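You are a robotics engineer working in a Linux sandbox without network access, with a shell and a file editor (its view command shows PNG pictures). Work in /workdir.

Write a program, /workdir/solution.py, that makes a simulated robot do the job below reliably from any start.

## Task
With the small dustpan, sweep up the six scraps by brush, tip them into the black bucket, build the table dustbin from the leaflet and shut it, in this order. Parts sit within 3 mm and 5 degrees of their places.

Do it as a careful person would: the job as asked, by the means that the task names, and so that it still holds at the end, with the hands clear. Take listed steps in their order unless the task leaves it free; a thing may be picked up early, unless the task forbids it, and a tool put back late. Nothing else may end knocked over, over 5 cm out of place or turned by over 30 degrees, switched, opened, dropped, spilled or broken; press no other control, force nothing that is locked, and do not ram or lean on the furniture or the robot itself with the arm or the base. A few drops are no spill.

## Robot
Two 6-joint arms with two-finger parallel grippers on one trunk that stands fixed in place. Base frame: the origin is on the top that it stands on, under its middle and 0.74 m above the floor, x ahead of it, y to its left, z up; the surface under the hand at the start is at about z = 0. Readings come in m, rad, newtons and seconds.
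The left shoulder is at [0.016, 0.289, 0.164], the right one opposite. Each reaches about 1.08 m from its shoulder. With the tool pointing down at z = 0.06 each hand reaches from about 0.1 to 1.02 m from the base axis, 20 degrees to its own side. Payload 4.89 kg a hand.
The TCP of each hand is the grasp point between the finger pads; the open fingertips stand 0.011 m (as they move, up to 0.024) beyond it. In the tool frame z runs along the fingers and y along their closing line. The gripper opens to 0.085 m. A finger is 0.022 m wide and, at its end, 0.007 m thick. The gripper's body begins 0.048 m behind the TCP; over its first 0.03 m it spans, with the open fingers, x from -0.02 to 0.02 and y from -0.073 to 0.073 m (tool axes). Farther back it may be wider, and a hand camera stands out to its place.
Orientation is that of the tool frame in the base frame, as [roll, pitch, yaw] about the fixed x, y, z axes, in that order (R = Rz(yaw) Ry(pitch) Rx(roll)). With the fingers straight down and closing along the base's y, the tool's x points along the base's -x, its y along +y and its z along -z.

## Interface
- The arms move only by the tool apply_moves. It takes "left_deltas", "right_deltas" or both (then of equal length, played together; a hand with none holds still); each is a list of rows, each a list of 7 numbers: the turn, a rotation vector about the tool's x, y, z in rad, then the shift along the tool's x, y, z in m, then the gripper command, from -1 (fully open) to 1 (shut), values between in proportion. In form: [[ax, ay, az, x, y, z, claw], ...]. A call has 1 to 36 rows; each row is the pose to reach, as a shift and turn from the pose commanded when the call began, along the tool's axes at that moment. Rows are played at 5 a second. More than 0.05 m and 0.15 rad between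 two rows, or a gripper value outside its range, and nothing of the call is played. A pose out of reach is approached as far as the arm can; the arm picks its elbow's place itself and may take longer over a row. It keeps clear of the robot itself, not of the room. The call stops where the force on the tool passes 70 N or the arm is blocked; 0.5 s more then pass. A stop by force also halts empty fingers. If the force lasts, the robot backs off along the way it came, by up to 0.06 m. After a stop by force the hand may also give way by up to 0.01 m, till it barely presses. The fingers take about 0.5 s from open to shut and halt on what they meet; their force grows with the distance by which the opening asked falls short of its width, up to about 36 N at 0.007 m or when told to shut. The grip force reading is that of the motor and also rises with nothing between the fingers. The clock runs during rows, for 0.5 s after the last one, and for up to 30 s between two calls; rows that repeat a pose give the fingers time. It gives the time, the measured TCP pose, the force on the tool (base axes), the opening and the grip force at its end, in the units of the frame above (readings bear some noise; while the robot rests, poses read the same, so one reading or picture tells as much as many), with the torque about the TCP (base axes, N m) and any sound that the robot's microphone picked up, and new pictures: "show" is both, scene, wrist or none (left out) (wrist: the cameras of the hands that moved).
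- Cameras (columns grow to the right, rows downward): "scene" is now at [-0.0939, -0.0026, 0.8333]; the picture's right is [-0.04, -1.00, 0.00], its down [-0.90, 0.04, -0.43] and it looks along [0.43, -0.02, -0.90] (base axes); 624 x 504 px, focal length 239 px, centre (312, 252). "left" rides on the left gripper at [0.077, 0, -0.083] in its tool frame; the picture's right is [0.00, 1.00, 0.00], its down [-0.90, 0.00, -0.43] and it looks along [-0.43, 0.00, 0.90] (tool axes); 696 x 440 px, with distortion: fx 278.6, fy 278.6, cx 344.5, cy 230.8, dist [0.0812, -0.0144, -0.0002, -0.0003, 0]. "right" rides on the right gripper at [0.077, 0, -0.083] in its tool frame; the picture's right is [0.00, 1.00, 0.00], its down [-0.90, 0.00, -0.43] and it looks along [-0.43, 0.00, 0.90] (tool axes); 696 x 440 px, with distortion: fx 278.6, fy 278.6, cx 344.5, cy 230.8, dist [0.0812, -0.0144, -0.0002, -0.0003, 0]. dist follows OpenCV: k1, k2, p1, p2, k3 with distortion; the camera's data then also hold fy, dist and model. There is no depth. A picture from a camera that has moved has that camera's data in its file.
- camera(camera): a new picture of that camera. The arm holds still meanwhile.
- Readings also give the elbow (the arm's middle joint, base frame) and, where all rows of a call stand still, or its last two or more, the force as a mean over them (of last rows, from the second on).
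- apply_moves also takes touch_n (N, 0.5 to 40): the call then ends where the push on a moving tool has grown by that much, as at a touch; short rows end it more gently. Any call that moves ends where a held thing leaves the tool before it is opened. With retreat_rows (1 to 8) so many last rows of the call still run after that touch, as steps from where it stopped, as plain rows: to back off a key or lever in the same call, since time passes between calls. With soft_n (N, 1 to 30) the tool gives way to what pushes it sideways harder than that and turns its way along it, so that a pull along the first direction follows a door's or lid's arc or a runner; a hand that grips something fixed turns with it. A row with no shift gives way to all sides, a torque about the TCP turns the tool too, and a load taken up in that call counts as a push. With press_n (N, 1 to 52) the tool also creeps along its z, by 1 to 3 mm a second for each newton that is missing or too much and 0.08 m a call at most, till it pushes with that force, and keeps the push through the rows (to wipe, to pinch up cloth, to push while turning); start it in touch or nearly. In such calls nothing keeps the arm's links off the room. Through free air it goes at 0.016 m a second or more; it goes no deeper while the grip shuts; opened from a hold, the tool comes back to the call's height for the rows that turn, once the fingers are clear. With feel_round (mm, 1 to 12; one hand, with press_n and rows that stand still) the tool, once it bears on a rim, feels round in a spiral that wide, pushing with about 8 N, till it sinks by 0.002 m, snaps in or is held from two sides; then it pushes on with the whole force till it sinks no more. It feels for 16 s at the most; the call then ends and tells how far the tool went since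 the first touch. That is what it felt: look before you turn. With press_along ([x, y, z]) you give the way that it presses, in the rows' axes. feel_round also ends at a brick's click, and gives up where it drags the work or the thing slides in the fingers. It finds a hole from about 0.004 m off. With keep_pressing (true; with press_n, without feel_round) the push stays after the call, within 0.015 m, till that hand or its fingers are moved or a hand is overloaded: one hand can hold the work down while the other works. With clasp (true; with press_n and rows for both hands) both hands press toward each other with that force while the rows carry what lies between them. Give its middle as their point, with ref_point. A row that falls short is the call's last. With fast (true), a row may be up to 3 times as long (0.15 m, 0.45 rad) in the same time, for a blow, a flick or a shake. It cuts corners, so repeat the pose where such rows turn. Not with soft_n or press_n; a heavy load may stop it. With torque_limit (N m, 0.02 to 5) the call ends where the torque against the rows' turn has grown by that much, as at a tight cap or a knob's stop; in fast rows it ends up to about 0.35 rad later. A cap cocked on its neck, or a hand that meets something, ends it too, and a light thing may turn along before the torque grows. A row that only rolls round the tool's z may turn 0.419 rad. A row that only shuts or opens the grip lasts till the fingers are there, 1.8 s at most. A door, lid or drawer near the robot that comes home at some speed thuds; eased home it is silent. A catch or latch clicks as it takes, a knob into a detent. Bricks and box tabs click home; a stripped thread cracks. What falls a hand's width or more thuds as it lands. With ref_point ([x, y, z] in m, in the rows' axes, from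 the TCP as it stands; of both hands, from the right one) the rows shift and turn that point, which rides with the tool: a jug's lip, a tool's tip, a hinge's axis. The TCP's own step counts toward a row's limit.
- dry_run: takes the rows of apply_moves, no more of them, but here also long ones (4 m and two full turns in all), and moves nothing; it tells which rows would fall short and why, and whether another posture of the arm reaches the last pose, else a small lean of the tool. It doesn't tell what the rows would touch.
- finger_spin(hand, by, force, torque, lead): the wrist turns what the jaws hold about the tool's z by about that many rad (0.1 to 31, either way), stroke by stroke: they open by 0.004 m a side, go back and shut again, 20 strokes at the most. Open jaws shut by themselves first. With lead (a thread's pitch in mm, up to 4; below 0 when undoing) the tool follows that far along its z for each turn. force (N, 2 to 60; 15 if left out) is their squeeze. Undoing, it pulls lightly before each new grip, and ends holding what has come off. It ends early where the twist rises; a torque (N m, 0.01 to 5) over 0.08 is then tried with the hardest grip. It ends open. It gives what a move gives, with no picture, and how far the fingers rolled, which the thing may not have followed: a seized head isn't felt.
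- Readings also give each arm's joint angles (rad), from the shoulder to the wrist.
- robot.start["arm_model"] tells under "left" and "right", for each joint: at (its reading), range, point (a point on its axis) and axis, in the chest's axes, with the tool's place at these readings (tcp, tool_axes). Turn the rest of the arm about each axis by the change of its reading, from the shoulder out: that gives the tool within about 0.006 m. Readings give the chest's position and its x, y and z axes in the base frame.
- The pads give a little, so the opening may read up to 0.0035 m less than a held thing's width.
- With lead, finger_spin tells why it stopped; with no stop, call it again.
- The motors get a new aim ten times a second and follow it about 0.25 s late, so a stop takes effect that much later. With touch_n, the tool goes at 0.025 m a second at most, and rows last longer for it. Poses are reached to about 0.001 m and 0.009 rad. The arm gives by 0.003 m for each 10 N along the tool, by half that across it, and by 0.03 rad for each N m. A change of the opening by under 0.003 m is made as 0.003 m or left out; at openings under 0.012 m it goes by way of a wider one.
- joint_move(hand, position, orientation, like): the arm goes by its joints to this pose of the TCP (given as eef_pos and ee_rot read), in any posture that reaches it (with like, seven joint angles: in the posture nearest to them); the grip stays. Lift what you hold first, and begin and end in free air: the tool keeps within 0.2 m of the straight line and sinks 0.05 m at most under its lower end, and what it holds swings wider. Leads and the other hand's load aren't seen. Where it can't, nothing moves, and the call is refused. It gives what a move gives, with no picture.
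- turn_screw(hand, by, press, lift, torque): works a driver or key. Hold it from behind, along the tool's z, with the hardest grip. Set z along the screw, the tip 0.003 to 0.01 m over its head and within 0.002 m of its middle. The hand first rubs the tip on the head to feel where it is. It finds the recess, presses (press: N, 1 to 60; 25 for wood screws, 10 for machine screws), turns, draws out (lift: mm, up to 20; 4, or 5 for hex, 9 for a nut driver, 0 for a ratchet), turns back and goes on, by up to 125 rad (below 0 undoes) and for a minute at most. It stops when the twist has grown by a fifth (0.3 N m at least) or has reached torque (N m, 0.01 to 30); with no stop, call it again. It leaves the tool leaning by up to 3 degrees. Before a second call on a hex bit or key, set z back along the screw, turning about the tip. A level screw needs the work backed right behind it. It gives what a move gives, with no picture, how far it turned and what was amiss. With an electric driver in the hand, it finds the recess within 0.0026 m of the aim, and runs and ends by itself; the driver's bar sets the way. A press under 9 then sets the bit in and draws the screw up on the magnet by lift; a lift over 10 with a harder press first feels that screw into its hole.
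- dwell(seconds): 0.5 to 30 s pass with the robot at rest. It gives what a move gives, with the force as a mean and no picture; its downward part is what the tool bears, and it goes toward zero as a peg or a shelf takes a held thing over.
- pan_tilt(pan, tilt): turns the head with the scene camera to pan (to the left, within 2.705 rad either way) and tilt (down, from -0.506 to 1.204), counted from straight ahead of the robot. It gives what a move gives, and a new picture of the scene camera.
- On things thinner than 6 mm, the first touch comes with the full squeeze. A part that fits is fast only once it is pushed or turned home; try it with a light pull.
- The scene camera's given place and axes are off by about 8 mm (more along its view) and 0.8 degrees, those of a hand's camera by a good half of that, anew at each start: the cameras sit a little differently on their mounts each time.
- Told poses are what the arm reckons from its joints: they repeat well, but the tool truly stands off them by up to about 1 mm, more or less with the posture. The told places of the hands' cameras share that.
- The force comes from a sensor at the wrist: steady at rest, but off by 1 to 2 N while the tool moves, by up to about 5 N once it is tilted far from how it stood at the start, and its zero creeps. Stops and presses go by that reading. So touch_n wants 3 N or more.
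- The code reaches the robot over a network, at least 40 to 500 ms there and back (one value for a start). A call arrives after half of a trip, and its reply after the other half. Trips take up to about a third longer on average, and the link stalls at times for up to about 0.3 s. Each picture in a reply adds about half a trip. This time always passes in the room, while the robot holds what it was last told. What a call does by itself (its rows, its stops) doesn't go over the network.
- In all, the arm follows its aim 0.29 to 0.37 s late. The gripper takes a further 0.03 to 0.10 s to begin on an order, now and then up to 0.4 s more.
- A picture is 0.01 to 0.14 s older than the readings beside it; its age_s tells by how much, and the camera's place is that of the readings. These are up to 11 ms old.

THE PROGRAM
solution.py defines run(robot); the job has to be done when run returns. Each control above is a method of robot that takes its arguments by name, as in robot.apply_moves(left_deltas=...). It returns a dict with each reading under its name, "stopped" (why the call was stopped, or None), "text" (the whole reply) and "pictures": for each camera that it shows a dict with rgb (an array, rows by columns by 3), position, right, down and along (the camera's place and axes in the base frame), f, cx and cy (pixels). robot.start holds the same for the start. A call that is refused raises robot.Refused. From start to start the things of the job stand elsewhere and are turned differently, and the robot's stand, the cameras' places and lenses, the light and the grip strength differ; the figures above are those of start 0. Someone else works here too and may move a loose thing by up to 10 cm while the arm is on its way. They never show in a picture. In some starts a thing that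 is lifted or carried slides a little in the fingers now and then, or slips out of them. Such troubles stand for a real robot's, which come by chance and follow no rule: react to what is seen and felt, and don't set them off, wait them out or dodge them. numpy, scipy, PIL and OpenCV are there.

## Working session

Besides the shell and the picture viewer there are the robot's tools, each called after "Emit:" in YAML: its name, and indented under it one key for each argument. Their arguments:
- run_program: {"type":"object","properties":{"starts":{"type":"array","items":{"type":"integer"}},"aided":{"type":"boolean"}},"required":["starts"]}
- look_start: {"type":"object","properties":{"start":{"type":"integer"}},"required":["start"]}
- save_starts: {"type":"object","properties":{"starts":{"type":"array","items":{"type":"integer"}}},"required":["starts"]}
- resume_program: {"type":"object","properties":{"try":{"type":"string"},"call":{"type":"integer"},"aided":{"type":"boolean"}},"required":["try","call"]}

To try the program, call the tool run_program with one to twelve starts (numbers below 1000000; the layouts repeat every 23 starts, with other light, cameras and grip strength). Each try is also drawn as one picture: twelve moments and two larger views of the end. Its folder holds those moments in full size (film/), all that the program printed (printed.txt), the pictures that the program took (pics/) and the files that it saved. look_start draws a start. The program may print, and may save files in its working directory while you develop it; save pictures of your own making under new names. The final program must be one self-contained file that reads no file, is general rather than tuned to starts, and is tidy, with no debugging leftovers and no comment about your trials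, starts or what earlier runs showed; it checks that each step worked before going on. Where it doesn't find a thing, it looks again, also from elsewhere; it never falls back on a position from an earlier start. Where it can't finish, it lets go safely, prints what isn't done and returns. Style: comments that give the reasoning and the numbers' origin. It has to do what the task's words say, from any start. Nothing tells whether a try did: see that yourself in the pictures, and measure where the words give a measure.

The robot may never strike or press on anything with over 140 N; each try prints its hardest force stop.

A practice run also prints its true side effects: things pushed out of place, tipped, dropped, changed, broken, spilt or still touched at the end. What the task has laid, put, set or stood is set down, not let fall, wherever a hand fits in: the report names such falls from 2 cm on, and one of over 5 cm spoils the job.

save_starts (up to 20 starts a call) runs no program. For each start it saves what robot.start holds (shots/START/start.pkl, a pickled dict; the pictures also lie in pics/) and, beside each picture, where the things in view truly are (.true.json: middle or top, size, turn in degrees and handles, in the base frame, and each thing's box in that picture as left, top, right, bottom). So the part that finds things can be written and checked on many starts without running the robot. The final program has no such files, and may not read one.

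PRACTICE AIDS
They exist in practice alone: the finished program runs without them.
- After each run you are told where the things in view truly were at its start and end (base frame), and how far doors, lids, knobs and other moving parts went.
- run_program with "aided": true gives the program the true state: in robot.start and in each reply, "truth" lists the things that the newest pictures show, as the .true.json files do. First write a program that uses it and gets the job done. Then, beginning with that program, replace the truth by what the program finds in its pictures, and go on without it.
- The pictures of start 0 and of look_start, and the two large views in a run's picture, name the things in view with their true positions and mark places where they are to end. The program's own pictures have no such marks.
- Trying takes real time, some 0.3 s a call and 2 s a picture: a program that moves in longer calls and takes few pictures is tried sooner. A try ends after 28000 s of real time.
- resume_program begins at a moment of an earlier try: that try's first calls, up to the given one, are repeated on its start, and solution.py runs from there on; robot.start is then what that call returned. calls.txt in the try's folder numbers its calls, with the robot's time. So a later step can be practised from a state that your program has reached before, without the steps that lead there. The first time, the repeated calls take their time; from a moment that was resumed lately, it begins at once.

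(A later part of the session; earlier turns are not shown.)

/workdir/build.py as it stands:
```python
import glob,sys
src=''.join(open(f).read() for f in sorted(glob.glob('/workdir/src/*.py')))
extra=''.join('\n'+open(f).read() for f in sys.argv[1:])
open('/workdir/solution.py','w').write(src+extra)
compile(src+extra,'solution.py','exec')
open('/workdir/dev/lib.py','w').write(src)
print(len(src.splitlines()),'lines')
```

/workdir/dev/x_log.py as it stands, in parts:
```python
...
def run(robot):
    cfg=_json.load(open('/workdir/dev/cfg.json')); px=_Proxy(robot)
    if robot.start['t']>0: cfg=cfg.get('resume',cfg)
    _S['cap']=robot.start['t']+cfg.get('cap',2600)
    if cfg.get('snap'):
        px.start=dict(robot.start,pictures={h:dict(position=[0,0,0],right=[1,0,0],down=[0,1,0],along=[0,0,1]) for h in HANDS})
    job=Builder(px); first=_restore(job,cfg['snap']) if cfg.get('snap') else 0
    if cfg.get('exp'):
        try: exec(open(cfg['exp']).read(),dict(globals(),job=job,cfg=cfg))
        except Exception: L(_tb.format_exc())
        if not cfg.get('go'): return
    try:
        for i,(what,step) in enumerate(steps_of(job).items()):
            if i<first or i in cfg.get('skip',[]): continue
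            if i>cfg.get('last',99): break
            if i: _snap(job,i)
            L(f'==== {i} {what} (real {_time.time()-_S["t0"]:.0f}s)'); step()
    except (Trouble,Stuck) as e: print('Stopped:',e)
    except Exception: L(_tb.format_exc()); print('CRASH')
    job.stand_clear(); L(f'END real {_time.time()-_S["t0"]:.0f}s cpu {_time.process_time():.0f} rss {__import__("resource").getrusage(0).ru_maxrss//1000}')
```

Emit:
run_program:
  starts: [1,2,3,4,6,7,8,9,10,11,12]
  aided: true

```text
start 1: the program ran to its end; ended at 1263 s after 684 calls; force stops 0; side effects: none; picture: runs/048_start1/film.png
truly, at the start (base frame, m): small dustpan middle [0.251, -0.41, 0.02], turned -141.0 degrees; black bucket middle [0.232, 0.412, 0.057], turned -2.0 degrees; bin plinth middle [0.305, 0.031, 0.011], turned 102.0 degrees; small bag roll middle [0.42, -0.019, 0.013], turned 123.0 degrees; small bag roll middle [0.109, -0.07, 0.013], turned -85.0 degrees; charcoal pod middle [0.348, 0.179, 0.012], turned -18.0 degrees; liner hoop middle [0.367, 0.279, 0.006], turned -84.0 degrees; bin shell middle [0.257, 0.175, 0.069], turned 156.0 degrees; lid collar middle [0.426, 0.459, 0.018], turned -164.0 degrees; brush comb middle [0.368, 0.144, 0.008], turned -56.0 degrees; brush hook middle [0.454, -0.143, 0.012], turned -46.0 degrees; label clip middle [0.462, -0.337, 0.009], turned -35.0 degrees; hand brush middle [0.435, -0.242, 0.042], turned -10.0 degrees; bristles middle [0.436, -0.234, 0.015], turned to -0.0 degrees (shut -45.0, open 45.0); leaflet middle [0.609, 0.049, 0.133], turned -90.0 degrees; table bin lid middle [0.445, 0.392, 0.085], turned to 96.0 degrees (shut 0.0, open 96.0)
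truly, at the end (base frame, m): small dustpan middle [0.251, -0.41, 0.02], turned -141.0 degrees; bin plinth middle [0.244, 0.0, 0.011], turned 90.0 degrees; bin shell middle [0.244, 0.0, 0.081], turned -90.0 degrees; lid collar middle [0.231, 0.0, 0.158], turned -90.0 degrees; brush comb middle [0.244, -0.092, 0.156], turned -90.0 degrees; brush hook middle [0.243, 0.092, 0.157], turned -90.0 degrees; label clip middle [0.166, 0.0, 0.156], turned -90.0 degrees; hand brush middle [0.435, -0.242, 0.042], turned -10.0 degrees; bristles middle [0.433, -0.251, 0.015], turned to -0.0 degrees (shut -45.0, open 45.0); table bin lid middle [0.244, 0.0, 0.171], turned to 0.2 degrees (shut 0.0, open 96.0); leaflet middle [0.609, 0.049, 0.133], turned -90.0 degrees; bristles middle [0.436, -0.234, 0.015], turned to -0.0 degrees (shut -45.0, open 45.0); foil crumb middle [0.318, -0.198, 0.005], turned -15.0 degrees
truly, parts that move: bristles turns from -45 (shut) to 45 (open) degrees: -0 at the start, -0 to -0 on the way, -0 at the end; table bin lid turns from 0 (shut) to 96 (open) degrees: 96 at the start, -0 to 96 on the way, 0.2 at the end; bristles turns from -45 (shut) to 45 (open) degrees: -0 at the start, -0 to -0 on the way, -0 at the end; bristles turns from -45 (shut) to 45 (open) degrees: -0 at the start, -0 to -0 on the way, -0 at the end

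start 2: the program ran to its end; ended at 2028 s after 1109 calls; force stops 0; side effects: none; picture: runs/048_start2/film.png
truly, at the start (base frame, m): small dustpan middle [0.277, -0.431, 0.02], turned 163.0 degrees; black bucket middle [0.258, 0.391, 0.057], turned 120.0 degrees; bin plinth middle [0.218, 0.0, 0.011], turned -125.0 degrees; small bag roll middle [0.356, 0.044, 0.013], turned -116.0 degrees; small bag roll middle [0.367, -0.257, 0.013], turned -55.0 degrees; charcoal pod middle [0.367, 0.3, 0.012], turned -115.0 degrees; liner hoop middle [0.401, 0.17, 0.006], turned -110.0 degrees; bin shell middle [0.245, 0.188, 0.069], turned 87.0 degrees; lid collar middle [0.536, 0.39, 0.018], turned 161.0 degrees; brush comb middle [0.438, -0.235, 0.011], turned -85.0 degrees; brush hook middle [0.397, -0.028, 0.012], turned 20.0 degrees; label clip middle [0.361, -0.094, 0.009], turned 104.0 degrees; leaflet middle [0.614, 0.018, 0.133], turned -90.0 degrees; table bin lid middle [0.513, 0.323, 0.085], turned to 96.0 degrees (shut 0.0, open 96.0); hand brush middle [0.435, -0.292, 0.042], turned -10.0 degrees; bristles middle [0.433, -0.301, 0.015], turned to -0.0 degrees (shut -45.0, open 45.0)
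truly, at the end (base frame, m): small dustpan middle [0.277, -0.431, 0.02], turned 163.0 degrees; black bucket middle [0.219, 0.002, 0.103], turned -125.0 degrees; bin plinth middle [0.22, 0.002, 0.011], turned -124.0 degrees; bin shell middle [0.22, 0.002, 0.081], turned 56.0 degrees; lid collar middle [0.209, 0.009, 0.158], turned -125.0 degrees; brush comb middle [0.168, -0.074, 0.156], turned -125.0 degrees; brush hook middle [0.273, 0.078, 0.157], turned -125.0 degrees; label clip middle [0.329, 0.159, 0.011], turned -31.0 degrees; hand brush middle [0.435, -0.292, 0.042], turned -10.0 degrees; bristles middle [0.433, -0.301, 0.015], turned to -0.0 degrees (shut -45.0, open 45.0); bristles middle [0.436, -0.284, 0.015], turned to -0.0 degrees (shut -45.0, open 45.0); table bin lid middle [0.267, -0.031, 0.225], turned to 96.0 degrees (shut 0.0, open 96.0); leaflet middle [0.614, 0.018, 0.133], turned -90.0 degrees; torn wrapper corner middle [0.32, -0.201, 0.006], turned 78.0 degrees; foil crumb middle [0.262, -0.228, 0.005], turned -29.0 degrees
truly, parts that move: table bin lid turns from 0 (shut) to 96 (open) degrees: 96 at the start, 96 to 96 on the way, 96 at the end; bristles turns from -45 (shut) to 45 (open) degrees: -0 at the start, -0 to -0 on the way, -0 at the end; bristles turns from -45 (shut) to 45 (open) degrees: -0 at the start, -0 to -0 on the way, -0 at the end; bristles turns from -45 (shut) to 45 (open) degrees: -0 at the start, -0 to -0 on the way, -0 at the end
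Stopped: TIME CAP

start 3: the program ran to its end; ended at 1413 s after 670 calls; force stops 0; side effects: none; picture: runs/048_start3/film.png
truly, at the start (base frame, m): small dustpan middle [0.23, -0.369, 0.02], turned -37.0 degrees; black bucket middle [0.226, 0.39, 0.057], turned 167.0 degrees; bin plinth middle [0.265, -0.009, 0.011], turned 171.0 degrees; small bag roll middle [0.398, 0.09, 0.013], turned -171.0 degrees; small bag roll middle [0.326, 0.274, 0.013], turned -170.0 degrees; charcoal pod middle [0.39, -0.03, 0.012], turned 177.0 degrees; liner hoop middle [0.458, 0.147, 0.006], turned -84.0 degrees; bin shell middle [0.304, 0.108, 0.069], turned -25.0 degrees; lid collar middle [0.461, 0.42, 0.018], turned 20.0 degrees; brush comb middle [0.516, -0.265, 0.011], turned -44.0 degrees; brush hook middle [0.465, 0.027, 0.012], turned -171.0 degrees; label clip middle [0.372, -0.148, 0.009], turned 173.0 degrees; hand brush middle [0.435, -0.292, 0.042], turned -10.0 degrees; leaflet middle [0.614, 0.018, 0.133], turned -90.0 degrees; table bin lid middle [0.437, 0.486, 0.085], turned to 96.0 degrees (shut 0.0, open 96.0); bristles middle [0.436, -0.284, 0.015], turned to -0.0 degrees (shut -45.0, open 45.0)
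truly, at the end (base frame, m): small dustpan middle [0.23, -0.369, 0.02], turned -37.0 degrees; black bucket middle [0.301, 0.003, 0.103], turned 90.0 degrees; bin plinth middle [0.3, 0.002, 0.011], turned 90.0 degrees; bin shell middle [0.3, 0.002, 0.081], turned 90.0 degrees; lid collar middle [0.287, 0.002, 0.158], turned -91.0 degrees; brush comb middle [0.299, -0.089, 0.156], turned -91.0 degrees; brush hook middle [0.301, 0.095, 0.157], turned -91.0 degrees; label clip middle [0.352, -0.204, 0.009], turned -138.0 degrees; table bin lid middle [0.357, 0.002, 0.225], turned to 96.0 degrees (shut 0.0, open 96.0); hand brush middle [0.433, -0.291, 0.042], turned -10.0 degrees; bristles middle [0.432, -0.299, 0.015], turned to 0.0 degrees (shut -45.0, open 45.0); bristles middle [0.435, -0.282, 0.015], turned to -0.0 degrees (shut -45.0, open 45.0); leaflet middle [0.614, 0.018, 0.133], turned -90.0 degrees
truly, parts that move: table bin lid turns from 0 (shut) to 96 (open) degrees: 96 at the start, 96 to 96 on the way, 96 at the end; bristles turns from -45 (shut) to 45 (open) degrees: -0 at the start, -0.1 to 0.1 on the way, -0 at the end; bristles turns from -45 (shut) to 45 (open) degrees: -0 at the start, -0 to -0 on the way, -0 at the end; bristles turns from -45 (shut) to 45 (open) degrees: -0 at the start, -0 to -0 on the way, -0 at the end; bristles turns from -45 (shut) to 45 (open) degrees: -0 at the start, -0 to -0 on the way, -0 at the end; bristles turns from -45 (shut) to 45 (open) degrees: 0 at the start, 0 to 0 on the way, 0 at the end; bristles turns from -45 (shut) to 45 (open) degrees: -0 at the start, -0 to -0 on the way, -0 at the end; bristles turns from -45 (shut) to 45 (open) degrees: 0 at the start, 0 to 0 on the way, 0 at the end
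Stopped: no hand can take the label as it is needed

start 4: the program ran to its end; ended at 839 s after 456 calls; force stops 0; side effects: none; picture: runs/048_start4/film.png
truly, at the start (base frame, m): small dustpan middle [0.133, -0.637, 0.02], turned 75.0 degrees; black bucket middle [0.202, 0.244, 0.057], turned 133.0 degrees; bin plinth middle [0.149, -0.18, 0.011], turned 64.0 degrees; small bag roll middle [0.41, -0.307, 0.013], turned 62.0 degrees; small bag roll middle [0.309, -0.225, 0.013], turned 167.0 degrees; charcoal pod middle [0.367, -0.498, 0.012], turned -169.0 degrees; liner hoop middle [0.393, -0.023, 0.006], turned -88.0 degrees; bin shell middle [0.149, 0.048, 0.069], turned 137.0 degrees; lid collar middle [0.458, 0.222, 0.018], turned 25.0 degrees; brush comb middle [0.309, -0.549, 0.011], turned -120.0 degrees; label clip middle [0.294, -0.096, 0.009], turned -150.0 degrees; leaflet middle [0.565, -0.158, 0.133], turned -89.0 degrees; hand brush middle [0.385, -0.442, 0.042], turned -10.0 degrees; bristles middle [0.386, -0.434, 0.015], turned to -0.0 degrees (shut -45.0, open 45.0); table bin lid middle [0.429, 0.285, 0.085], turned to 96.0 degrees (shut 0.0, open 96.0)
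truly, at the end (base frame, m): black bucket middle [0.323, 0.043, 0.103], turned -89.0 degrees; bin plinth middle [0.323, 0.042, 0.011], turned -90.0 degrees; bin shell middle [0.323, 0.042, 0.081], turned 90.0 degrees; lid collar middle [0.31, 0.042, 0.158], turned -90.0 degrees; brush comb middle [0.309, -0.549, 0.011], turned -120.0 degrees; label clip middle [0.294, -0.096, 0.009], turned -150.0 degrees; table bin lid middle [0.38, 0.042, 0.225], turned to 96.0 degrees (shut 0.0, open 96.0); hand brush middle [0.385, -0.442, 0.042], turned -10.0 degrees; bristles middle [0.386, -0.434, 0.015], turned to -0.0 degrees (shut -45.0, open 45.0); bristles middle [0.384, -0.45, 0.015], turned to -0.0 degrees (shut -45.0, open 45.0); torn wrapper corner middle [0.285, -0.408, 0.006], turned 68.0 degrees; paper crumb middle [0.28, -0.338, 0.007], turned 15.0 degrees; leaflet middle [0.565, -0.158, 0.133], turned -89.0 degrees; milk sweet wrapper middle [0.225, -0.363, 0.007], turned -91.0 degrees
truly, parts that move: bristles turns from -45 (shut) to 45 (open) degrees: -0 at the start, -0 to -0 on the way, -0 at the end; table bin lid turns from 0 (shut) to 96 (open) degrees: 96 at the start, 95.8 to 96 on the way, 96 at the end; bristles turns from -45 (shut) to 45 (open) degrees: -0 at the start, -0 to -0 on the way, -0 at the end; bristles turns from -45 (shut) to 45 (open) degrees: -0 at the start, -0 to -0 on the way, -0 at the end
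Stopped: no hand can take the hook as it is needed

start 6: the program ran to its end; ended at 626 s after 353 calls; force stops 0; side effects: none; picture: runs/048_start6/film.png
truly, at the start (base frame, m): small dustpan middle [0.186, -0.226, 0.02], turned 23.0 degrees; black bucket middle [0.25, 0.52, 0.057], turned -151.0 degrees; bin plinth middle [0.27, 0.098, 0.011], turned -90.0 degrees; small bag roll middle [0.436, 0.103, 0.013], turned -124.0 degrees; small bag roll middle [0.127, 0.099, 0.013], turned -110.0 degrees; charcoal pod middle [0.57, -0.165, 0.012], turned -73.0 degrees; liner hoop middle [0.405, 0.252, 0.006], turned -82.0 degrees; bin shell middle [0.223, 0.268, 0.069], turned 173.0 degrees; lid collar middle [0.508, 0.513, 0.018], turned 64.0 degrees; brush comb middle [0.351, -0.172, 0.011], turned 146.0 degrees; brush hook middle [0.494, -0.162, 0.012], turned -161.0 degrees; label clip middle [0.135, -0.026, 0.009], turned -124.0 degrees; leaflet middle [0.618, 0.11, 0.133], turned -87.0 degrees; hand brush middle [0.435, -0.192, 0.042], turned -10.0 degrees; bristles middle [0.436, -0.184, 0.015], turned to -0.0 degrees (shut -45.0, open 45.0); bristles middle [0.433, -0.201, 0.015], turned to -0.0 degrees (shut -45.0, open 45.0)
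truly, at the end (base frame, m): small dustpan middle [0.186, -0.226, 0.02], turned 23.0 degrees; black bucket middle [0.272, 0.096, 0.103], turned 90.0 degrees; bin plinth middle [0.272, 0.097, 0.011], turned -90.0 degrees; liner hoop middle [0.272, 0.095, 0.156], turned -90.0 degrees; bin shell middle [0.272, 0.097, 0.081], turned 90.0 degrees; lid collar middle [0.546, 0.495, 0.018], turned 67.0 degrees; brush comb middle [0.351, -0.172, 0.011], turned 146.0 degrees; brush hook middle [0.494, -0.162, 0.012], turned -161.0 degrees; label clip middle [0.135, -0.026, 0.009], turned -124.0 degrees; leaflet middle [0.618, 0.11, 0.133], turned -87.0 degrees; table bin lid middle [0.482, 0.522, 0.085], turned to 96.0 degrees (shut 0.0, open 96.0); hand brush middle [0.435, -0.192, 0.042], turned -10.0 degrees; bristles middle [0.433, -0.201, 0.015], turned to -0.0 degrees (shut -45.0, open 45.0)
truly, parts that move: bristles turns from -45 (shut) to 45 (open) degrees: -0 at the start, -0 to -0 on the way, -0 at the end; bristles turns from -45 (shut) to 45 (open) degrees: -0 at the start, -0 to -0 on the way, -0 at the end; table bin lid turns from 0 (shut) to 96 (open) degrees: 96 at the start, 94.7 to 96 on the way, 96 at the end; bristles turns from -45 (shut) to 45 (open) degrees: -0 at the start, -0 to -0 on the way, -0 at the end
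Stopped: the fingers met something on their way to the collar

start 7: the program ran to its end; ended at 1664 s after 785 calls; force stops 0; side effects: none; picture: runs/048_start7/film.png
truly, at the start (base frame, m): small dustpan middle [0.272, -0.545, 0.02], turned 111.0 degrees; black bucket middle [0.209, 0.271, 0.057], turned -100.0 degrees; bin plinth middle [0.189, -0.133, 0.011], turned -156.0 degrees; small bag roll middle [0.533, -0.393, 0.013], turned 114.0 degrees; small bag roll middle [0.331, -0.395, 0.013], turned 4.0 degrees; charcoal pod middle [0.46, 0.135, 0.012], turned 164.0 degrees; liner hoop middle [0.379, -0.044, 0.006], turned 101.0 degrees; bin shell middle [0.209, 0.081, 0.069], turned -73.0 degrees; lid collar middle [0.421, 0.304, 0.018], turned -74.0 degrees; brush comb middle [0.38, 0.121, 0.011], turned -153.0 degrees; brush hook middle [0.43, -0.454, 0.012], turned -153.0 degrees; label clip middle [0.469, -0.238, 0.009], turned 174.0 degrees; leaflet middle [0.61, -0.063, 0.133], turned -90.0 degrees; hand brush middle [0.435, -0.392, 0.042], turned -10.0 degrees; bristles middle [0.434, -0.4, 0.015], turned to -0.0 degrees (shut -45.0, open 45.0); bristles middle [0.436, -0.384, 0.015], turned to -0.0 degrees (shut -45.0, open 45.0)
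truly, at the end (base frame, m): small dustpan middle [0.272, -0.545, 0.02], turned 111.0 degrees; black bucket middle [0.242, -0.099, 0.103], turned -91.0 degrees; bin plinth middle [0.241, -0.099, 0.011], turned 89.0 degrees; bin shell middle [0.241, -0.099, 0.081], turned -91.0 degrees; lid collar middle [0.228, -0.098, 0.158], turned -91.0 degrees; brush comb middle [0.239, -0.19, 0.156], turned -91.0 degrees; brush hook middle [0.243, -0.006, 0.157], turned -91.0 degrees; label clip middle [0.163, -0.097, 0.156], turned -91.0 degrees; hand brush middle [0.435, -0.392, 0.042], turned -10.0 degrees; bristles middle [0.436, -0.384, 0.015], turned to -0.0 degrees (shut -45.0, open 45.0); foil crumb middle [0.337, -0.331, 0.005], turned -14.0 degrees; torn wrapper corner middle [0.387, -0.289, 0.006], turned 92.0 degrees; table bin lid middle [0.241, -0.099, 0.171], turned to 0.2 degrees (shut 0.0, open 96.0); milk sweet wrapper middle [0.315, -0.273, 0.007], turned -67.0 degrees; paper crumb middle [0.271, -0.319, 0.007], turned -121.0 degrees; paper crumb middle [0.354, -0.228, 0.007], turned 39.0 degrees
truly, parts that move: bristles turns from -45 (shut) to 45 (open) degrees: -0 at the start, -0 to -0 on the way, -0 at the end; bristles turns from -45 (shut) to 45 (open) degrees: -0 at the start, -0 to -0 on the way, -0 at the end; table bin lid turns from 0 (shut) to 96 (open) degrees: 96 at the start, -0 to 96 on the way, 0.2 at the end; bristles turns from -45 (shut) to 45 (open) degrees: -0 at the start, -0 to -0 on the way, -0 at the end

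start 8: the program ran to its end; ended at 1359 s after 672 calls; force stops 0; side effects: none; picture: runs/048_start8/film.png
truly, at the start (base frame, m): small dustpan middle [0.246, -0.424, 0.02], turned -98.0 degrees; black bucket middle [0.27, 0.327, 0.057], turned -97.0 degrees; bin plinth middle [0.201, -0.048, 0.011], turned 125.0 degrees; small bag roll middle [0.442, -0.03, 0.013], turned -98.0 degrees; small bag roll middle [0.435, -0.095, 0.013], turned -131.0 degrees; charcoal pod middle [0.302, -0.317, 0.012], turned -166.0 degrees; liner hoop middle [0.383, 0.128, 0.006], turned -16.0 degrees; bin shell middle [0.202, 0.159, 0.069], turned -104.0 degrees; lid collar middle [0.566, 0.337, 0.018], turned -81.0 degrees; brush comb middle [0.354, -0.077, 0.011], turned 80.0 degrees; brush hook middle [0.417, -0.225, 0.012], turned -2.0 degrees; label clip middle [0.195, -0.24, 0.009], turned -117.0 degrees; leaflet middle [0.612, -0.026, 0.133], turned -90.0 degrees; hand brush middle [0.435, -0.342, 0.042], turned -10.0 degrees; bristles middle [0.434, -0.35, 0.015], turned to -0.0 degrees (shut -45.0, open 45.0); bristles middle [0.436, -0.334, 0.015], turned to -0.0 degrees (shut -45.0, open 45.0)
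truly, at the end (base frame, m): small dustpan middle [0.246, -0.424, 0.02], turned -98.0 degrees; black bucket middle [0.204, -0.05, 0.103], turned -53.0 degrees; bin plinth middle [0.204, -0.052, 0.011], turned 127.0 degrees; bin shell middle [0.204, -0.052, 0.081], turned 127.0 degrees; lid collar middle [0.193, -0.06, 0.158], turned -53.0 degrees; brush comb middle [0.259, -0.125, 0.156], turned -54.0 degrees; brush hook middle [0.147, 0.022, 0.157], turned -53.0 degrees; label clip middle [0.142, -0.099, 0.156], turned -53.0 degrees; hand brush middle [0.435, -0.342, 0.042], turned -10.0 degrees; bristles middle [0.434, -0.35, 0.015], turned to -0.0 degrees (shut -45.0, open 45.0); bristles middle [0.436, -0.334, 0.015], turned to -0.0 degrees (shut -45.0, open 45.0); foil crumb middle [0.316, -0.263, 0.005], turned -18.0 degrees; torn wrapper corner middle [0.369, -0.226, 0.006], turned 88.0 degrees; paper crumb middle [0.25, -0.251, 0.007], turned -124.0 degrees; milk sweet wrapper middle [0.298, -0.204, 0.007], turned -71.0 degrees; leaflet middle [0.612, -0.026, 0.133], turned -90.0 degrees
truly, parts that move: bristles turns from -45 (shut) to 45 (open) degrees: -0 at the start, -0 to -0 on the way, -0 at the end; bristles turns from -45 (shut) to 45 (open) degrees: -0 at the start, -0 to -0 on the way, -0 at the end; table bin lid turns from 0 (shut) to 96 (open) degrees: 96 at the start, -0 to 96 on the way, 0.2 at the end; bristles turns from -45 (shut) to 45 (open) degrees: -0 at the start, -0 to -0 on the way, -0 at the end

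start 9: the program ran to its end; ended at 1598 s after 763 calls; force stops 0; side effects: none; picture: runs/048_start9/film.png
truly, at the start (base frame, m): small dustpan middle [0.219, -0.535, 0.02], turned 89.0 degrees; black bucket middle [0.25, 0.314, 0.057], turned 83.0 degrees; bin plinth middle [0.165, -0.106, 0.011], turned -50.0 degrees; small bag roll middle [0.332, -0.178, 0.013], turned -105.0 degrees; small bag roll middle [0.519, -0.33, 0.013], turned 60.0 degrees; charcoal pod middle [0.415, -0.159, 0.012], turned 157.0 degrees; liner hoop middle [0.377, 0.044, 0.006], turned -81.0 degrees; bin shell middle [0.185, 0.105, 0.069], turned -6.0 degrees; lid collar middle [0.53, 0.276, 0.018], turned 51.0 degrees; brush comb middle [0.447, -0.255, 0.011], turned 19.0 degrees; brush hook middle [0.32, -0.124, 0.012], turned -15.0 degrees; label clip middle [0.363, -0.259, 0.009], turned 5.0 degrees; leaflet middle [0.614, -0.082, 0.133], turned -90.0 degrees; hand brush middle [0.435, -0.392, 0.042], turned -10.0 degrees; bristles middle [0.434, -0.4, 0.015], turned to -0.0 degrees (shut -45.0, open 45.0); bristles middle [0.436, -0.384, 0.015], turned to -0.0 degrees (shut -45.0, open 45.0)
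truly, at the end (base frame, m): small dustpan middle [0.219, -0.535, 0.02], turned 89.0 degrees; black bucket middle [0.2, -0.062, 0.103], turned -110.0 degrees; bin plinth middle [0.2, -0.063, 0.011], turned -109.0 degrees; bin shell middle [0.2, -0.063, 0.081], turned -109.0 degrees; lid collar middle [0.188, -0.059, 0.158], turned -109.0 degrees; brush comb middle [0.169, -0.149, 0.156], turned -109.0 degrees; brush hook middle [0.231, 0.024, 0.157], turned -109.0 degrees; label clip middle [0.127, -0.037, 0.156], turned -110.0 degrees; hand brush middle [0.435, -0.392, 0.042], turned -10.0 degrees; bristles middle [0.434, -0.4, 0.015], turned to -0.0 degrees (shut -45.0, open 45.0); bristles middle [0.436, -0.384, 0.015], turned to -0.0 degrees (shut -45.0, open 45.0); torn wrapper corner middle [0.297, -0.292, 0.006], turned 96.0 degrees; foil crumb middle [0.25, -0.336, 0.005], turned -10.0 degrees; paper crumb middle [0.26, -0.232, 0.007], turned 43.0 degrees; paper crumb middle [0.183, -0.334, 0.007], turned -116.0 degrees
truly, parts that move: bristles turns from -45 (shut) to 45 (open) degrees: -0 at the start, -0 to -0 on the way, -0 at the end; bristles turns from -45 (shut) to 45 (open) degrees: -0 at the start, -0 to -0 on the way, -0 at the end; table bin lid turns from 0 (shut) to 96 (open) degrees: 96 at the start, -0 to 96 on the way, 0.2 at the end; bristles turns from -45 (shut) to 45 (open) degrees: -0 at the start, -0 to -0 on the way, -0 at the end

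start 10: the program ran to its end; ended at 1187 s after 651 calls; force stops 0; side effects: none; picture: runs/048_start10/film.png
truly, at the start (base frame, m): small dustpan middle [0.257, -0.525, 0.02], turned 97.0 degrees; black bucket middle [0.207, 0.307, 0.057], turned -146.0 degrees; bin plinth middle [0.169, -0.1, 0.011], turned -163.0 degrees; small bag roll middle [0.394, -0.169, 0.013], turned -163.0 degrees; small bag roll middle [0.294, -0.142, 0.013], turned 47.0 degrees; charcoal pod middle [0.423, 0.2, 0.012], turned -86.0 degrees; liner hoop middle [0.43, 0.068, 0.006], turned -88.0 degrees; bin shell middle [0.218, 0.097, 0.069], turned -108.0 degrees; lid collar middle [0.433, 0.395, 0.018], turned 110.0 degrees; brush comb middle [0.413, -0.263, 0.011], turned -40.0 degrees; brush hook middle [0.333, -0.076, 0.012], turned -9.0 degrees; label clip middle [0.307, -0.401, 0.009], turned -38.0 degrees; leaflet middle [0.616, -0.097, 0.133], turned -89.0 degrees; hand brush middle [0.435, -0.392, 0.042], turned -10.0 degrees; bristles middle [0.433, -0.401, 0.015], turned to -0.0 degrees (shut -45.0, open 45.0); bristles middle [0.436, -0.384, 0.015], turned to -0.0 degrees (shut -45.0, open 45.0)
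truly, at the end (base frame, m): small dustpan middle [0.257, -0.525, 0.02], turned 97.0 degrees; black bucket middle [0.197, -0.076, 0.103], turned 88.0 degrees; bin plinth middle [0.198, -0.074, 0.011], turned 88.0 degrees; bin shell middle [0.198, -0.074, 0.081], turned -92.0 degrees; lid collar middle [0.185, -0.074, 0.158], turned -92.0 degrees; brush comb middle [0.195, -0.166, 0.156], turned -92.0 degrees; brush hook middle [0.2, 0.018, 0.157], turned -92.0 degrees; label clip middle [0.12, -0.072, 0.156], turned -92.0 degrees; hand brush middle [0.435, -0.392, 0.042], turned -10.0 degrees; bristles middle [0.436, -0.384, 0.015], turned to -0.0 degrees (shut -45.0, open 45.0); torn wrapper corner middle [0.347, -0.316, 0.006], turned 72.0 degrees; foil crumb middle [0.286, -0.338, 0.005], turned -34.0 degrees; paper crumb middle [0.337, -0.247, 0.007], turned 19.0 degrees; milk sweet wrapper middle [0.284, -0.276, 0.007], turned -87.0 degrees; paper crumb middle [0.225, -0.309, 0.007], turned -140.0 degrees; table bin lid middle [0.198, -0.074, 0.171], turned to 0.2 degrees (shut 0.0, open 96.0)
truly, parts that move: bristles turns from -45 (shut) to 45 (open) degrees: -0 at the start, -0 to -0 on the way, -0 at the end; bristles turns from -45 (shut) to 45 (open) degrees: -0 at the start, -0 to -0 on the way, -0 at the end; bristles turns from -45 (shut) to 45 (open) degrees: -0 at the start, -0 to -0 on the way, -0 at the end; table bin lid turns from 0 (shut) to 96 (open) degrees: 96 at the start, -0 to 96 on the way, 0.2 at the end

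start 11: the program ran to its end; ended at 311 s after 180 calls; force stops 0; side effects: none; picture: runs/048_start11/film.png
truly, at the start (base frame, m): small dustpan middle [0.236, -0.433, 0.02], turned -66.0 degrees; black bucket middle [0.231, 0.44, 0.057], turned 105.0 degrees; bin plinth middle [0.218, 0.011, 0.011], turned 162.0 degrees; small bag roll middle [0.397, 0.009, 0.013], turned -118.0 degrees; small bag roll middle [0.372, -0.106, 0.013], turned 93.0 degrees; liner hoop middle [0.435, 0.123, 0.006], turned -90.0 degrees; bin shell middle [0.26, 0.186, 0.069], turned -90.0 degrees; lid collar middle [0.486, 0.409, 0.018], turned 31.0 degrees; brush comb middle [0.479, -0.217, 0.011], turned -86.0 degrees; brush hook middle [0.549, -0.238, 0.012], turned -51.0 degrees; label clip middle [0.104, -0.135, 0.009], turned 84.0 degrees; leaflet middle [0.613, 0.043, 0.133], turned -93.0 degrees; hand brush middle [0.435, -0.292, 0.042], turned -10.0 degrees; bristles middle [0.436, -0.284, 0.015], turned to -0.0 degrees (shut -45.0, open 45.0); table bin lid middle [0.45, 0.469, 0.085], turned to 96.0 degrees (shut 0.0, open 96.0); torn wrapper corner middle [0.368, -0.214, 0.006], turned 87.0 degrees
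truly, at the end (base frame, m): small dustpan middle [0.236, -0.433, 0.02], turned -66.0 degrees; black bucket middle [0.231, 0.44, 0.057], turned 105.0 degrees; bin plinth middle [0.299, 0.0, 0.011], turned 90.0 degrees; small bag roll middle [0.298, 0.038, 0.025], turned 90.0 degrees; small bag roll middle [0.299, -0.038, 0.025], turned 90.0 degrees; liner hoop middle [0.435, 0.123, 0.006], turned -90.0 degrees; bin shell middle [0.26, 0.186, 0.069], turned -90.0 degrees; lid collar middle [0.486, 0.409, 0.018], turned 31.0 degrees; brush comb middle [0.479, -0.217, 0.011], turned -86.0 degrees; brush hook middle [0.549, -0.238, 0.012], turned -51.0 degrees; label clip middle [0.104, -0.135, 0.009], turned 84.0 degrees; hand brush middle [0.435, -0.292, 0.042], turned -10.0 degrees; table bin lid middle [0.45, 0.469, 0.085], turned to 96.0 degrees (shut 0.0, open 96.0); bristles middle [0.433, -0.301, 0.015], turned to -0.0 degrees (shut -45.0, open 45.0); bristles middle [0.436, -0.284, 0.015], turned to -0.0 degrees (shut -45.0, open 45.0); leaflet middle [0.613, 0.043, 0.133], turned -93.0 degrees
truly, parts that move: bristles turns from -45 (shut) to 45 (open) degrees: -0 at the start, -0 to -0 on the way, -0 at the end; table bin lid turns from 0 (shut) to 96 (open) degrees: 96 at the start, 96 to 96 on the way, 96 at the end; bristles turns from -45 (shut) to 45 (open) degrees: -0 at the start, -0 to -0 on the way, -0 at the end; bristles turns from -45 (shut) to 45 (open) degrees: -0 at the start, -0 to -0 on the way, -0 at the end
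Stopped: no hand can take the roll as it is needed

start 12: the program ran to its end; ended at 1523 s after 883 calls; force stops 0; side effects: none; picture: runs/048_start12/film.png
truly, at the start (base frame, m): small dustpan middle [0.246, -0.449, 0.02], turned -47.0 degrees; black bucket middle [0.326, 0.351, 0.057], turned 54.0 degrees; bin plinth middle [0.196, -0.045, 0.011], turned -35.0 degrees; small bag roll middle [0.467, -0.085, 0.013], turned -40.0 degrees; small bag roll middle [0.329, -0.08, 0.013], turned -173.0 degrees; charcoal pod middle [0.355, -0.22, 0.012], turned 0.0 degrees; liner hoop middle [0.418, 0.037, 0.006], turned -163.0 degrees; bin shell middle [0.202, 0.167, 0.069], turned -21.0 degrees; lid collar middle [0.528, 0.307, 0.018], turned 177.0 degrees; brush comb middle [0.479, -0.281, 0.011], turned 8.0 degrees; brush hook middle [0.43, -0.178, 0.012], turned -128.0 degrees; label clip middle [0.512, -0.338, 0.009], turned 103.0 degrees; table bin lid middle [0.525, 0.237, 0.085], turned to 96.0 degrees (shut 0.0, open 96.0); leaflet middle [0.62, -0.031, 0.133], turned -92.0 degrees; hand brush middle [0.435, -0.342, 0.042], turned -10.0 degrees; bristles middle [0.434, -0.35, 0.015], turned to -0.0 degrees (shut -45.0, open 45.0)
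truly, at the end (base frame, m): small dustpan middle [0.246, -0.449, 0.02], turned -47.0 degrees; bin plinth middle [0.242, -0.021, 0.011], turned -89.0 degrees; bin shell middle [0.242, -0.021, 0.081], turned 91.0 degrees; lid collar middle [0.229, -0.022, 0.158], turned -89.0 degrees; brush comb middle [0.243, -0.113, 0.156], turned -89.0 degrees; brush hook middle [0.24, 0.071, 0.157], turned -89.0 degrees; label clip middle [0.164, -0.023, 0.156], turned -89.0 degrees; hand brush middle [0.435, -0.342, 0.042], turned -10.0 degrees; bristles middle [0.434, -0.35, 0.015], turned to -0.0 degrees (shut -45.0, open 45.0); bristles middle [0.436, -0.334, 0.015], turned to -0.0 degrees (shut -45.0, open 45.0); table bin lid middle [0.242, -0.021, 0.171], turned to 0.2 degrees (shut 0.0, open 96.0); foil crumb middle [0.264, -0.292, 0.005], turned -1.0 degrees; torn wrapper corner middle [0.304, -0.24, 0.006], turned 105.0 degrees
truly, parts that move: table bin lid turns from 0 (shut) to 96 (open) degrees: 96 at the start, -0 to 96 on the way, 0.2 at the end; bristles turns from -45 (shut) to 45 (open) degrees: -0 at the start, -0 to -0 on the way, -0 at the end; bristles turns from -45 (shut) to 45 (open) degrees: -0 at the start, -0 to -0 on the way, -0 at the end; bristles turns from -45 (shut) to 45 (open) degrees: -0 at the start, -0 to -0 on the way, -0 at the end
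```

Emit:
resume_program:
  try: "046_start0"
  call: 798
  aided: true

```text
start 0: the program crashed; ended at 2053 s after 0 calls; force stops 0; side effects: desk brush is still touched; picture: runs/049_start0/film.png
truly, at the start (base frame, m): small dustpan middle [0.251, -0.421, 0.02], turned 37.0 degrees; black bucket middle [0.264, 0.343, 0.057], turned -178.0 degrees; bin plinth middle [0.195, -0.018, 0.011], turned -175.0 degrees; small bag roll middle [0.338, 0.001, 0.013], turned -141.0 degrees; small bag roll middle [0.451, -0.056, 0.013], turned 103.0 degrees; charcoal pod middle [0.357, 0.184, 0.012], turned 12.0 degrees; liner hoop middle [0.444, 0.058, 0.006], turned -84.0 degrees; bin shell middle [0.146, 0.156, 0.069], turned 50.0 degrees; lid collar middle [0.502, 0.404, 0.018], turned 39.0 degrees; brush comb middle [0.453, -0.117, 0.011], turned 1.0 degrees; brush hook middle [0.458, -0.225, 0.012], turned 180.0 degrees; label clip middle [0.443, -0.381, 0.009], turned -169.0 degrees; hand brush middle [0.435, -0.292, 0.042], turned -10.0 degrees; bristles middle [0.433, -0.301, 0.015], turned to -0.0 degrees (shut -45.0, open 45.0); bristles middle [0.436, -0.284, 0.015], turned to -0.0 degrees (shut -45.0, open 45.0); leaflet middle [0.625, 0.004, 0.133], turned -91.0 degrees
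truly, at the end (base frame, m): small dustpan middle [0.153, -0.149, 0.02], turned 90.0 degrees; black bucket middle [0.528, -0.469, 0.057], turned 46.0 degrees; bin plinth middle [0.195, -0.018, 0.011], turned -175.0 degrees; small bag roll middle [0.338, 0.001, 0.013], turned -141.0 degrees; small bag roll middle [0.451, -0.056, 0.013], turned 103.0 degrees; charcoal pod middle [0.357, 0.184, 0.012], turned 12.0 degrees; liner hoop middle [0.444, 0.058, 0.006], turned -84.0 degrees; bin shell middle [0.146, 0.156, 0.069], turned 50.0 degrees; lid collar middle [0.502, 0.404, 0.018], turned 39.0 degrees; brush comb middle [0.453, -0.117, 0.011], turned 1.0 degrees; brush hook middle [0.458, -0.225, 0.012], turned 180.0 degrees; hand brush middle [0.351, -0.151, 0.078], turned 90.0 degrees; bristles middle [0.36, -0.151, 0.051], turned to -0.0 degrees (shut -45.0, open 45.0); bristles middle [0.343, -0.151, 0.051], turned to 0.0 degrees (shut -45.0, open 45.0); paper crumb middle [0.294, -0.149, 0.007], turned 41.0 degrees; leaflet middle [0.625, 0.004, 0.133], turned -91.0 degrees
truly, parts that move: bristles turns from -45 (shut) to 45 (open) degrees: -0 at the start, -0 to -0 on the way, -0 at the end; bristles turns from -45 (shut) to 45 (open) degrees: -0 at the start, -0 to -0 on the way, -0 at the end; table bin lid turns from 0 (shut) to 96 (open) degrees: 96 at the start, 96 to 96 on the way, 96 at the end; bristles turns from -45 (shut) to 45 (open) degrees: -0 at the start, -0.1 to 0.2 on the way, 0.2 at the end; bristles turns from -45 (shut) to 45 (open) degrees: 0.2 at the start, -0.1 to 0.2 on the way, -0.1 at the end; bristles turns from -45 (shut) to 45 (open) degrees: 0.3 at the start, 0.3 to 0.6 on the way, 0.6 at the end; bristles turns from -45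 (shut) to 45 (open) degrees: 0.2 at the start, -0.1 to 0.2 on the way, -0.1 at the end; bristles turns from -45 (shut) to 45 (open) degrees: 0.2 at the start, 0.1 to 0.2 on the way, 0.1 at the end
Traceback (most recent call last):
  File "solution.py", line 2596, in run
    job=Builder(px); first=_restore(job,cfg['snap']) if cfg.get('snap') else 0
  File "solution.py", line 1532, in __init__
    super().__init__(robot)
    ~~~~~~~~~~~~~~~~^^^^^^^
  File "solution.py", line 1353, in __init__
    self.mount = {hand: inverse(self.pose(hand)) @ camera_pose(robot.start["pictures"][hand]) for hand in HANDS}
                                                               ~~~~~~~~~~~~~~~~~~~~~~~^^^^^^
KeyError: 'left'
```

```bash
cd /workdir && pkill -f "free -m"; awk 'NR%3==0' dev/mem.txt | sort -n | tail -1; grep Mem dev/mem.txt | awk '{print $3}' | sort -n | tail -1; sed -i "s/    if cfg.get('snap'):\n        px.start/XX/; s/^    if cfg.get('snap'):$/    if robot.start['t']>0:/" dev/x_log.py && python3 build.py dev/x_log.py; for s in 1 2 3 4 6 7 8 9 10 11 12; do echo "== $s $(tail -1 runs/048_start$s/log.txt)"; W=130 ./lg 048_start$s | grep -E "PRINT|SLID|DRY|STOPPED|HEARD.*(thud|pop)" | sed 's/PRINT Trouble: //; s/^\[ *\([0-9]*\) *[0-9]*\]/\1/' | cut -c1-100| awk '{k=$0; sub(/^[0-9]+ /,"",k); if(k==p){n++} else {if(n)print "   x"n+1; print; n=0}; p=k} END{if(n)print "   x"n+1}' | head -14; done
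```

```text
2927
2476 lines
== 1 [ 684  1263] END real 1302s cpu 116 rss 419
87 STOPPED stopped in row 7 (left hand): the held thing left the tool; the commanded pose is now the
87 the left hand stopped in row 7 (left hand): the held thing left the tool; the commanded pose is n
140 hold roll pic27 0.49/142 0.64/140 SLID d[1.2 0.1 3.3] r[-0. 0.4 -0. ] (241.5 -38.9 43.8 y-90 t0.
335 the fingers met something on their way to the collar.
   x3
599 hold label pic99 0.72/103 0.87/82 SLID d[ 2.4 -0. 4.8] r[-0.1 11.4 0.1] (313.8 -286.3 23.6 y144 
== 2 [1109  2028] END real 2143s cpu 391 rss 420
173 hold roll pic36 0.51/152 0.66/145 SLID d[ 2.5 -0.6 -3.1] r[-1. -1.5 0.7] (238.0 30.2 48.8 y55 t1
269 hold bucket pic50 0.43/113 0.69/131 SLID d[ 1.6 -5.2 4.8] r[4.4 0.7 0.2] (208.0 7.3 171.0 y55 t5
299 the bucket does not sit in its place.
333 hold bucket pic62 0.60/130 0.81/136 SLID d[-0.7 3. 3.6] r[-2.1 -0.2 0.1] (217.5 0.4 174.5 y55 t0
467 STOPPED stopped in row 8 (right hand): the held thing left the tool; the commanded pose is now t
467 HEARD thud
467 the right hand stopped in row 8 (right hand): the held thing left the tool; the commanded pose i
569 hold hook pic102 0.51/183 0.70/123 SLID d[ 2.8 -0.6 1.3] r[ -0.4 -10.9 -0.1] (268.9 78.0 189.2 y
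575 HEARD thud
590 the hook does not sit in its place.
654 hold hook pic118 0.48/148 0.74/117 SLID d[ 0.4 -0.4 -0.8] r[-1.1 6.2 -0.6] (281.9 202.3 47.4 y-1
715 the hook does not go down into its place.
790 the hook does not sit in its place.
809 hold hook pic147 0.48/155 0.64/158 SLID d[ 2.1 -0.7 3. ] r[ 0. -2.2 0.1] (265.9 70.6 184.0 y55 t
== 3 [ 670  1413] END real 1422s cpu 191 rss 421
127 hold roll pic25 0.54/138 0.69/143 SLID d[ 2.6 1.4 -2.4] r[-1.2 3.3 0.8] (399.9 91.6 27.8 y9 t3.1
149 the fingers met something on their way to the roll.
   x2
218 hold pod pic41 0.51/84 0.70/83 SLID d[-1.1 0.4 2.3] r[-0.5 1.1 -0. ] (391.8 -29.3 22.4 y1 t1.1) 
334 the fingers met something on their way to the collar.
524 hold label pic88 0.47/129 0.62/138 SLID d[-2.8 0.5 3.9] r[-0.5 5.3 0.5] (370.0 -155.4 31.6 y83 t
543 the fingers met something on their way to the label.
   x2
606 no hand can take the label as it is needed.
   x2
617 hold label pic106 0.44/100 0.61/143 SLID d[ 4. 1. -4.5] r[-0.2 7.6 0. ] (355.3 -208.5 40.1 y131 
637 the fingers met something on their way to the label.
664 no hand can take the label as it is needed.
   x2
== 4 [ 456   838] END real 835s cpu 58 rss 416
112 hold plinth pic22 0.47/392 0.64/400 SLID d[ 0.9 -0.8 4. ] r[0. 0.1 0. ] (320.5 39.0 20.9 y-90 t0
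244 hold bucket pic44 0.55/131 0.71/131 SLID d[-1. -4.7 2. ] r[ 3.9 -0.2 -0.1] (208.1 248.3 22.3 y-4
253 hold bucket pic45 0.39/131 0.73/136 SLID d[ 0.3 -6.6 5.4] r[5.8 0.3 0.2] (313.5 42.8 168.7 y90 t
254 STOPPED stopped in row 5 (left hand): the arm was blocked (forearm on something outside); the co
254 the left hand stopped in row 5 (left hand): the arm was blocked (forearm on something outside); 
348 the fingers met something on their way to the collar.
   x2
450 no hand can take the hook as it is needed.
   x2
450 PRINT Stopped: no hand can take the hook as it is needed
== 6 [ 353   626] END real 684s cpu 54 rss 420
258 the fingers met something on their way to the collar.
   x3
326 STOPPED stopped in row 9 (left hand): the held thing left the tool; the commanded pose is now th
326 HEARD thud
326 the left hand stopped in row 9 (left hand): the held thing left the tool; the commanded pose is 
347 the fingers met something on their way to the collar.
347 PRINT Stopped: the fingers met something on their way to the collar
== 7 [ 785  1664] END real 1656s cpu 152 rss 416
95 hold plinth pic20 0.46/386 0.62/390 SLID d[-0.8 0.1 1.8] r[-0.2 0.8 -0.2] (188.4 -132.3 23.1 y24 
115 the fingers did not close as they should on the roll.
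282 the bucket does not sit in its place.
359 hold collar pic65 0.26/389 0.46/385 SLID d[2.5 3.2 1.2] r[-0.8 -1.7 -2.4] (429.1 310.8 24.2 y-71
415 the hook is not where it was.
   x4
522 hold hook pic97 0.57/137 0.71/152 SLID d[-2.6 0.1 3.4] r[-0.6 -2.3 0.4] (423.3 -456.2 21.3 y27 t
669 hold label pic118 0.45/133 0.66/137 SLID d[-1.5 1.1 3.7] r[-0.2 8.8 0.2] (301.0 100.9 32.8 y-7 t
687 hold label pic122 0.52/90 0.79/88 SLID d[-3. 1.1 4.3] r[-0.3 -1.4 -0.4] (291.3 101.9 32.9 y-6 t9
693 hold label pic123 0.48/93 0.71/87 SLID d[ 4.3 1. -6.2] r[-0.6 2.2 -0.3] (263.4 113.8 31.7 y-142 
716 hold label pic128 0.46/120 0.68/121 SLID d[-2.3 1.5 2.8] r[-0.3 2.5 0.4] (162.3 -97.5 181.5 y179
== 8 [ 672  1359] END real 1452s cpu 140 rss 419
202 the shell does not go down into its place.
352 the fingers met something on their way to the collar.
== 9 [ 763  1598] END real 1604s cpu 114 rss 417
109 hold roll pic23 0.41/142 0.66/145 SLID d[0.1 0.1 3.5] r[0.2 0. 1. ] (187.6 -96.1 43.6 y-111 t0.6
126 the fingers did not close as they should on the roll.
171 hold pod pic34 0.51/84 0.76/84 SLID d[-1.3 0.2 2.6] r[0. 1.4 0. ] (414.4 -159.0 22.9 y0 t1.2) | 
268 the bucket does not sit in its place.
   x2
371 the fingers met something on their way to the collar.
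   x2
426 hold collar pic76 0.34/350 0.50/355 SLID d[ 3.1 -1.3 -2.7] r[ 3.6 3.8 -0. ] (197.9 -61.6 188.0 y
644 STOPPED stopped in row 5 (right hand): the held thing left the tool; the commanded pose is now t
644 the right hand stopped in row 5 (right hand): the held thing left the tool; the commanded pose i
679 hold label pic117 0.57/125 0.77/127 SLID d[-1.5 0. 2.8] r[0.3 4. 0.7] (355.8 -250.1 22.4 y-142 t
697 hold label pic121 0.58/122 0.78/124 SLID d[-1.1 0.1 2.3] r[-0. 4.7 0.7] (362.2 -237.9 22.5 y-129
== 10 [ 651  1187] END real 1287s cpu 126 rss 418
119 hold roll pic25 0.48/140 0.63/149 SLID d[ 2.9 -0. -2.8] r[ 0.2 1.4 -0.4] (392.6 -169.3 27.2 y19 
197 the shell is not where it was.
379 STOPPED stopped in row 9 (right hand): the arm was blocked (forearm on something outside); the c
379 the right hand stopped in row 9 (right hand): the arm was blocked (forearm on something outside)
482 hold comb pic83 0.44/237 0.59/233 SLID d[-1.4 0. 5.4] r[-0.7 1.4 -0.3] (197.0 -160.4 180.4 y-91 
557 hold label pic95 0.54/84 0.88/78 SLID d[ 2. -0.1 -3.6] r[-0.1 6.2 0.1] (389.8 -149.4 29.7 y97 t7
== 11 [ 180   311] END real 370s cpu 40 rss 459
154 STOPPED stopped in row 6 (left hand): the held thing left the tool; the commanded pose is now th
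154 the left hand stopped in row 6 (left hand): the held thing left the tool; the commanded pose is 
174 no hand can take the roll as it is needed.
174 PRINT Stopped: no hand can take the roll as it is needed
== 12 [ 883  1523] END real 1630s cpu 164 rss 418
148 hold pod pic29 0.55/76 0.80/77 SLID d[-1.2 -0.5 2.2] r[0.2 0.8 0. ] (355.3 -220.2 22.4 y1 t1.1) 
165 the shell is not where it was.
263 the bucket does not sit in its place.
343 the fingers met something on their way to the collar.
   x2
467 hold hook pic82 0.60/157 0.74/159 SLID d[-1.7 -0.4 2.7] r[-0.3 -1.3 0.1] (241.0 64.2 182.9 y90 t
504 the hook does not click.
545 STOPPED stopped in row 11 (right hand): the held thing left the tool; the commanded pose is now 
545 HEARD thud
545 the right hand stopped in row 11 (right hand): the held thing left the tool; the commanded pose 
635 STOPPED stopped in row 8 (right hand): the held thing left the tool; the commanded pose is now t
635 HEARD thud
635 the right hand stopped in row 8 (right hand): the held thing left the tool; the commanded pose i
671 hold label pic114 0.66/96 0.83/96 SLID d[-1.4 -0.4 2. ] r[0.1 0.7 0.2] (466.1 -157.9 31.9 y-152 
```

Emit:
resume_program:
  try: "046_start0"
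  call: 798
  aided: true

```text
start 0: the program ran to its end; ended at 2072 s after 15 calls; force stops 0; side effects: desk brush is still touched; picture: runs/050_start0/film.png
truly, at the start (base frame, m): small dustpan middle [0.251, -0.421, 0.02], turned 37.0 degrees; black bucket middle [0.264, 0.343, 0.057], turned -178.0 degrees; bin plinth middle [0.195, -0.018, 0.011], turned -175.0 degrees; small bag roll middle [0.338, 0.001, 0.013], turned -141.0 degrees; small bag roll middle [0.451, -0.056, 0.013], turned 103.0 degrees; charcoal pod middle [0.357, 0.184, 0.012], turned 12.0 degrees; liner hoop middle [0.444, 0.058, 0.006], turned -84.0 degrees; bin shell middle [0.146, 0.156, 0.069], turned 50.0 degrees; lid collar middle [0.502, 0.404, 0.018], turned 39.0 degrees; brush comb middle [0.453, -0.117, 0.011], turned 1.0 degrees; brush hook middle [0.458, -0.225, 0.012], turned 180.0 degrees; label clip middle [0.443, -0.381, 0.009], turned -169.0 degrees; hand brush middle [0.435, -0.292, 0.042], turned -10.0 degrees; bristles middle [0.433, -0.301, 0.015], turned to -0.0 degrees (shut -45.0, open 45.0); bristles middle [0.436, -0.284, 0.015], turned to -0.0 degrees (shut -45.0, open 45.0); leaflet middle [0.625, 0.004, 0.133], turned -91.0 degrees
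truly, at the end (base frame, m): small dustpan middle [0.134, -0.147, 0.02], turned 88.0 degrees; black bucket middle [0.528, -0.469, 0.057], turned 46.0 degrees; bin plinth middle [0.195, -0.018, 0.011], turned -175.0 degrees; small bag roll middle [0.451, -0.056, 0.013], turned 103.0 degrees; charcoal pod middle [0.357, 0.184, 0.012], turned 12.0 degrees; liner hoop middle [0.444, 0.058, 0.006], turned -84.0 degrees; bin shell middle [0.146, 0.156, 0.069], turned 50.0 degrees; lid collar middle [0.502, 0.404, 0.018], turned 39.0 degrees; brush comb middle [0.453, -0.117, 0.011], turned 1.0 degrees; brush hook middle [0.458, -0.225, 0.012], turned 180.0 degrees; label clip middle [0.443, -0.381, 0.009], turned -169.0 degrees; hand brush middle [0.247, -0.151, 0.045], turned 90.0 degrees; bristles middle [0.24, -0.151, 0.018], turned to -3.9 degrees (shut -45.0, open 45.0); bristles middle [0.256, -0.151, 0.018], turned to -0.2 degrees (shut -45.0, open 45.0); paper crumb middle [0.226, -0.157, 0.007], turned 93.0 degrees; leaflet middle [0.625, 0.004, 0.133], turned -91.0 degrees
truly, parts that move: bristles turns from -45 (shut) to 45 (open) degrees: -0 at the start, -0 to -0 on the way, -0 at the end; bristles turns from -45 (shut) to 45 (open) degrees: -0 at the start, -0 to -0 on the way, -0 at the end; bristles turns from -45 (shut) to 45 (open) degrees: -0 at the start, -0 to -0 on the way, -0 at the end; bristles turns from -45 (shut) to 45 (open) degrees: 0 at the start, 0 to 0 on the way, 0 at the end; bristles turns from -45 (shut) to 45 (open) degrees: -0 at the start, -0 to -0 on the way, -0 at the end; bristles turns from -45 (shut) to 45 (open) degrees: 0 at the start, 0 to 0 on the way, 0 at the end; bristles turns from -45 (shut) to 45 (open) degrees: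 0.1 at the start, 0.1 to 0.1 on the way, 0.1 at the end; bristles turns from -45 (shut) to 45 (open) degrees: 0.1 at the start, 0.1 to 0.1 on the way, 0.1 at the end
```

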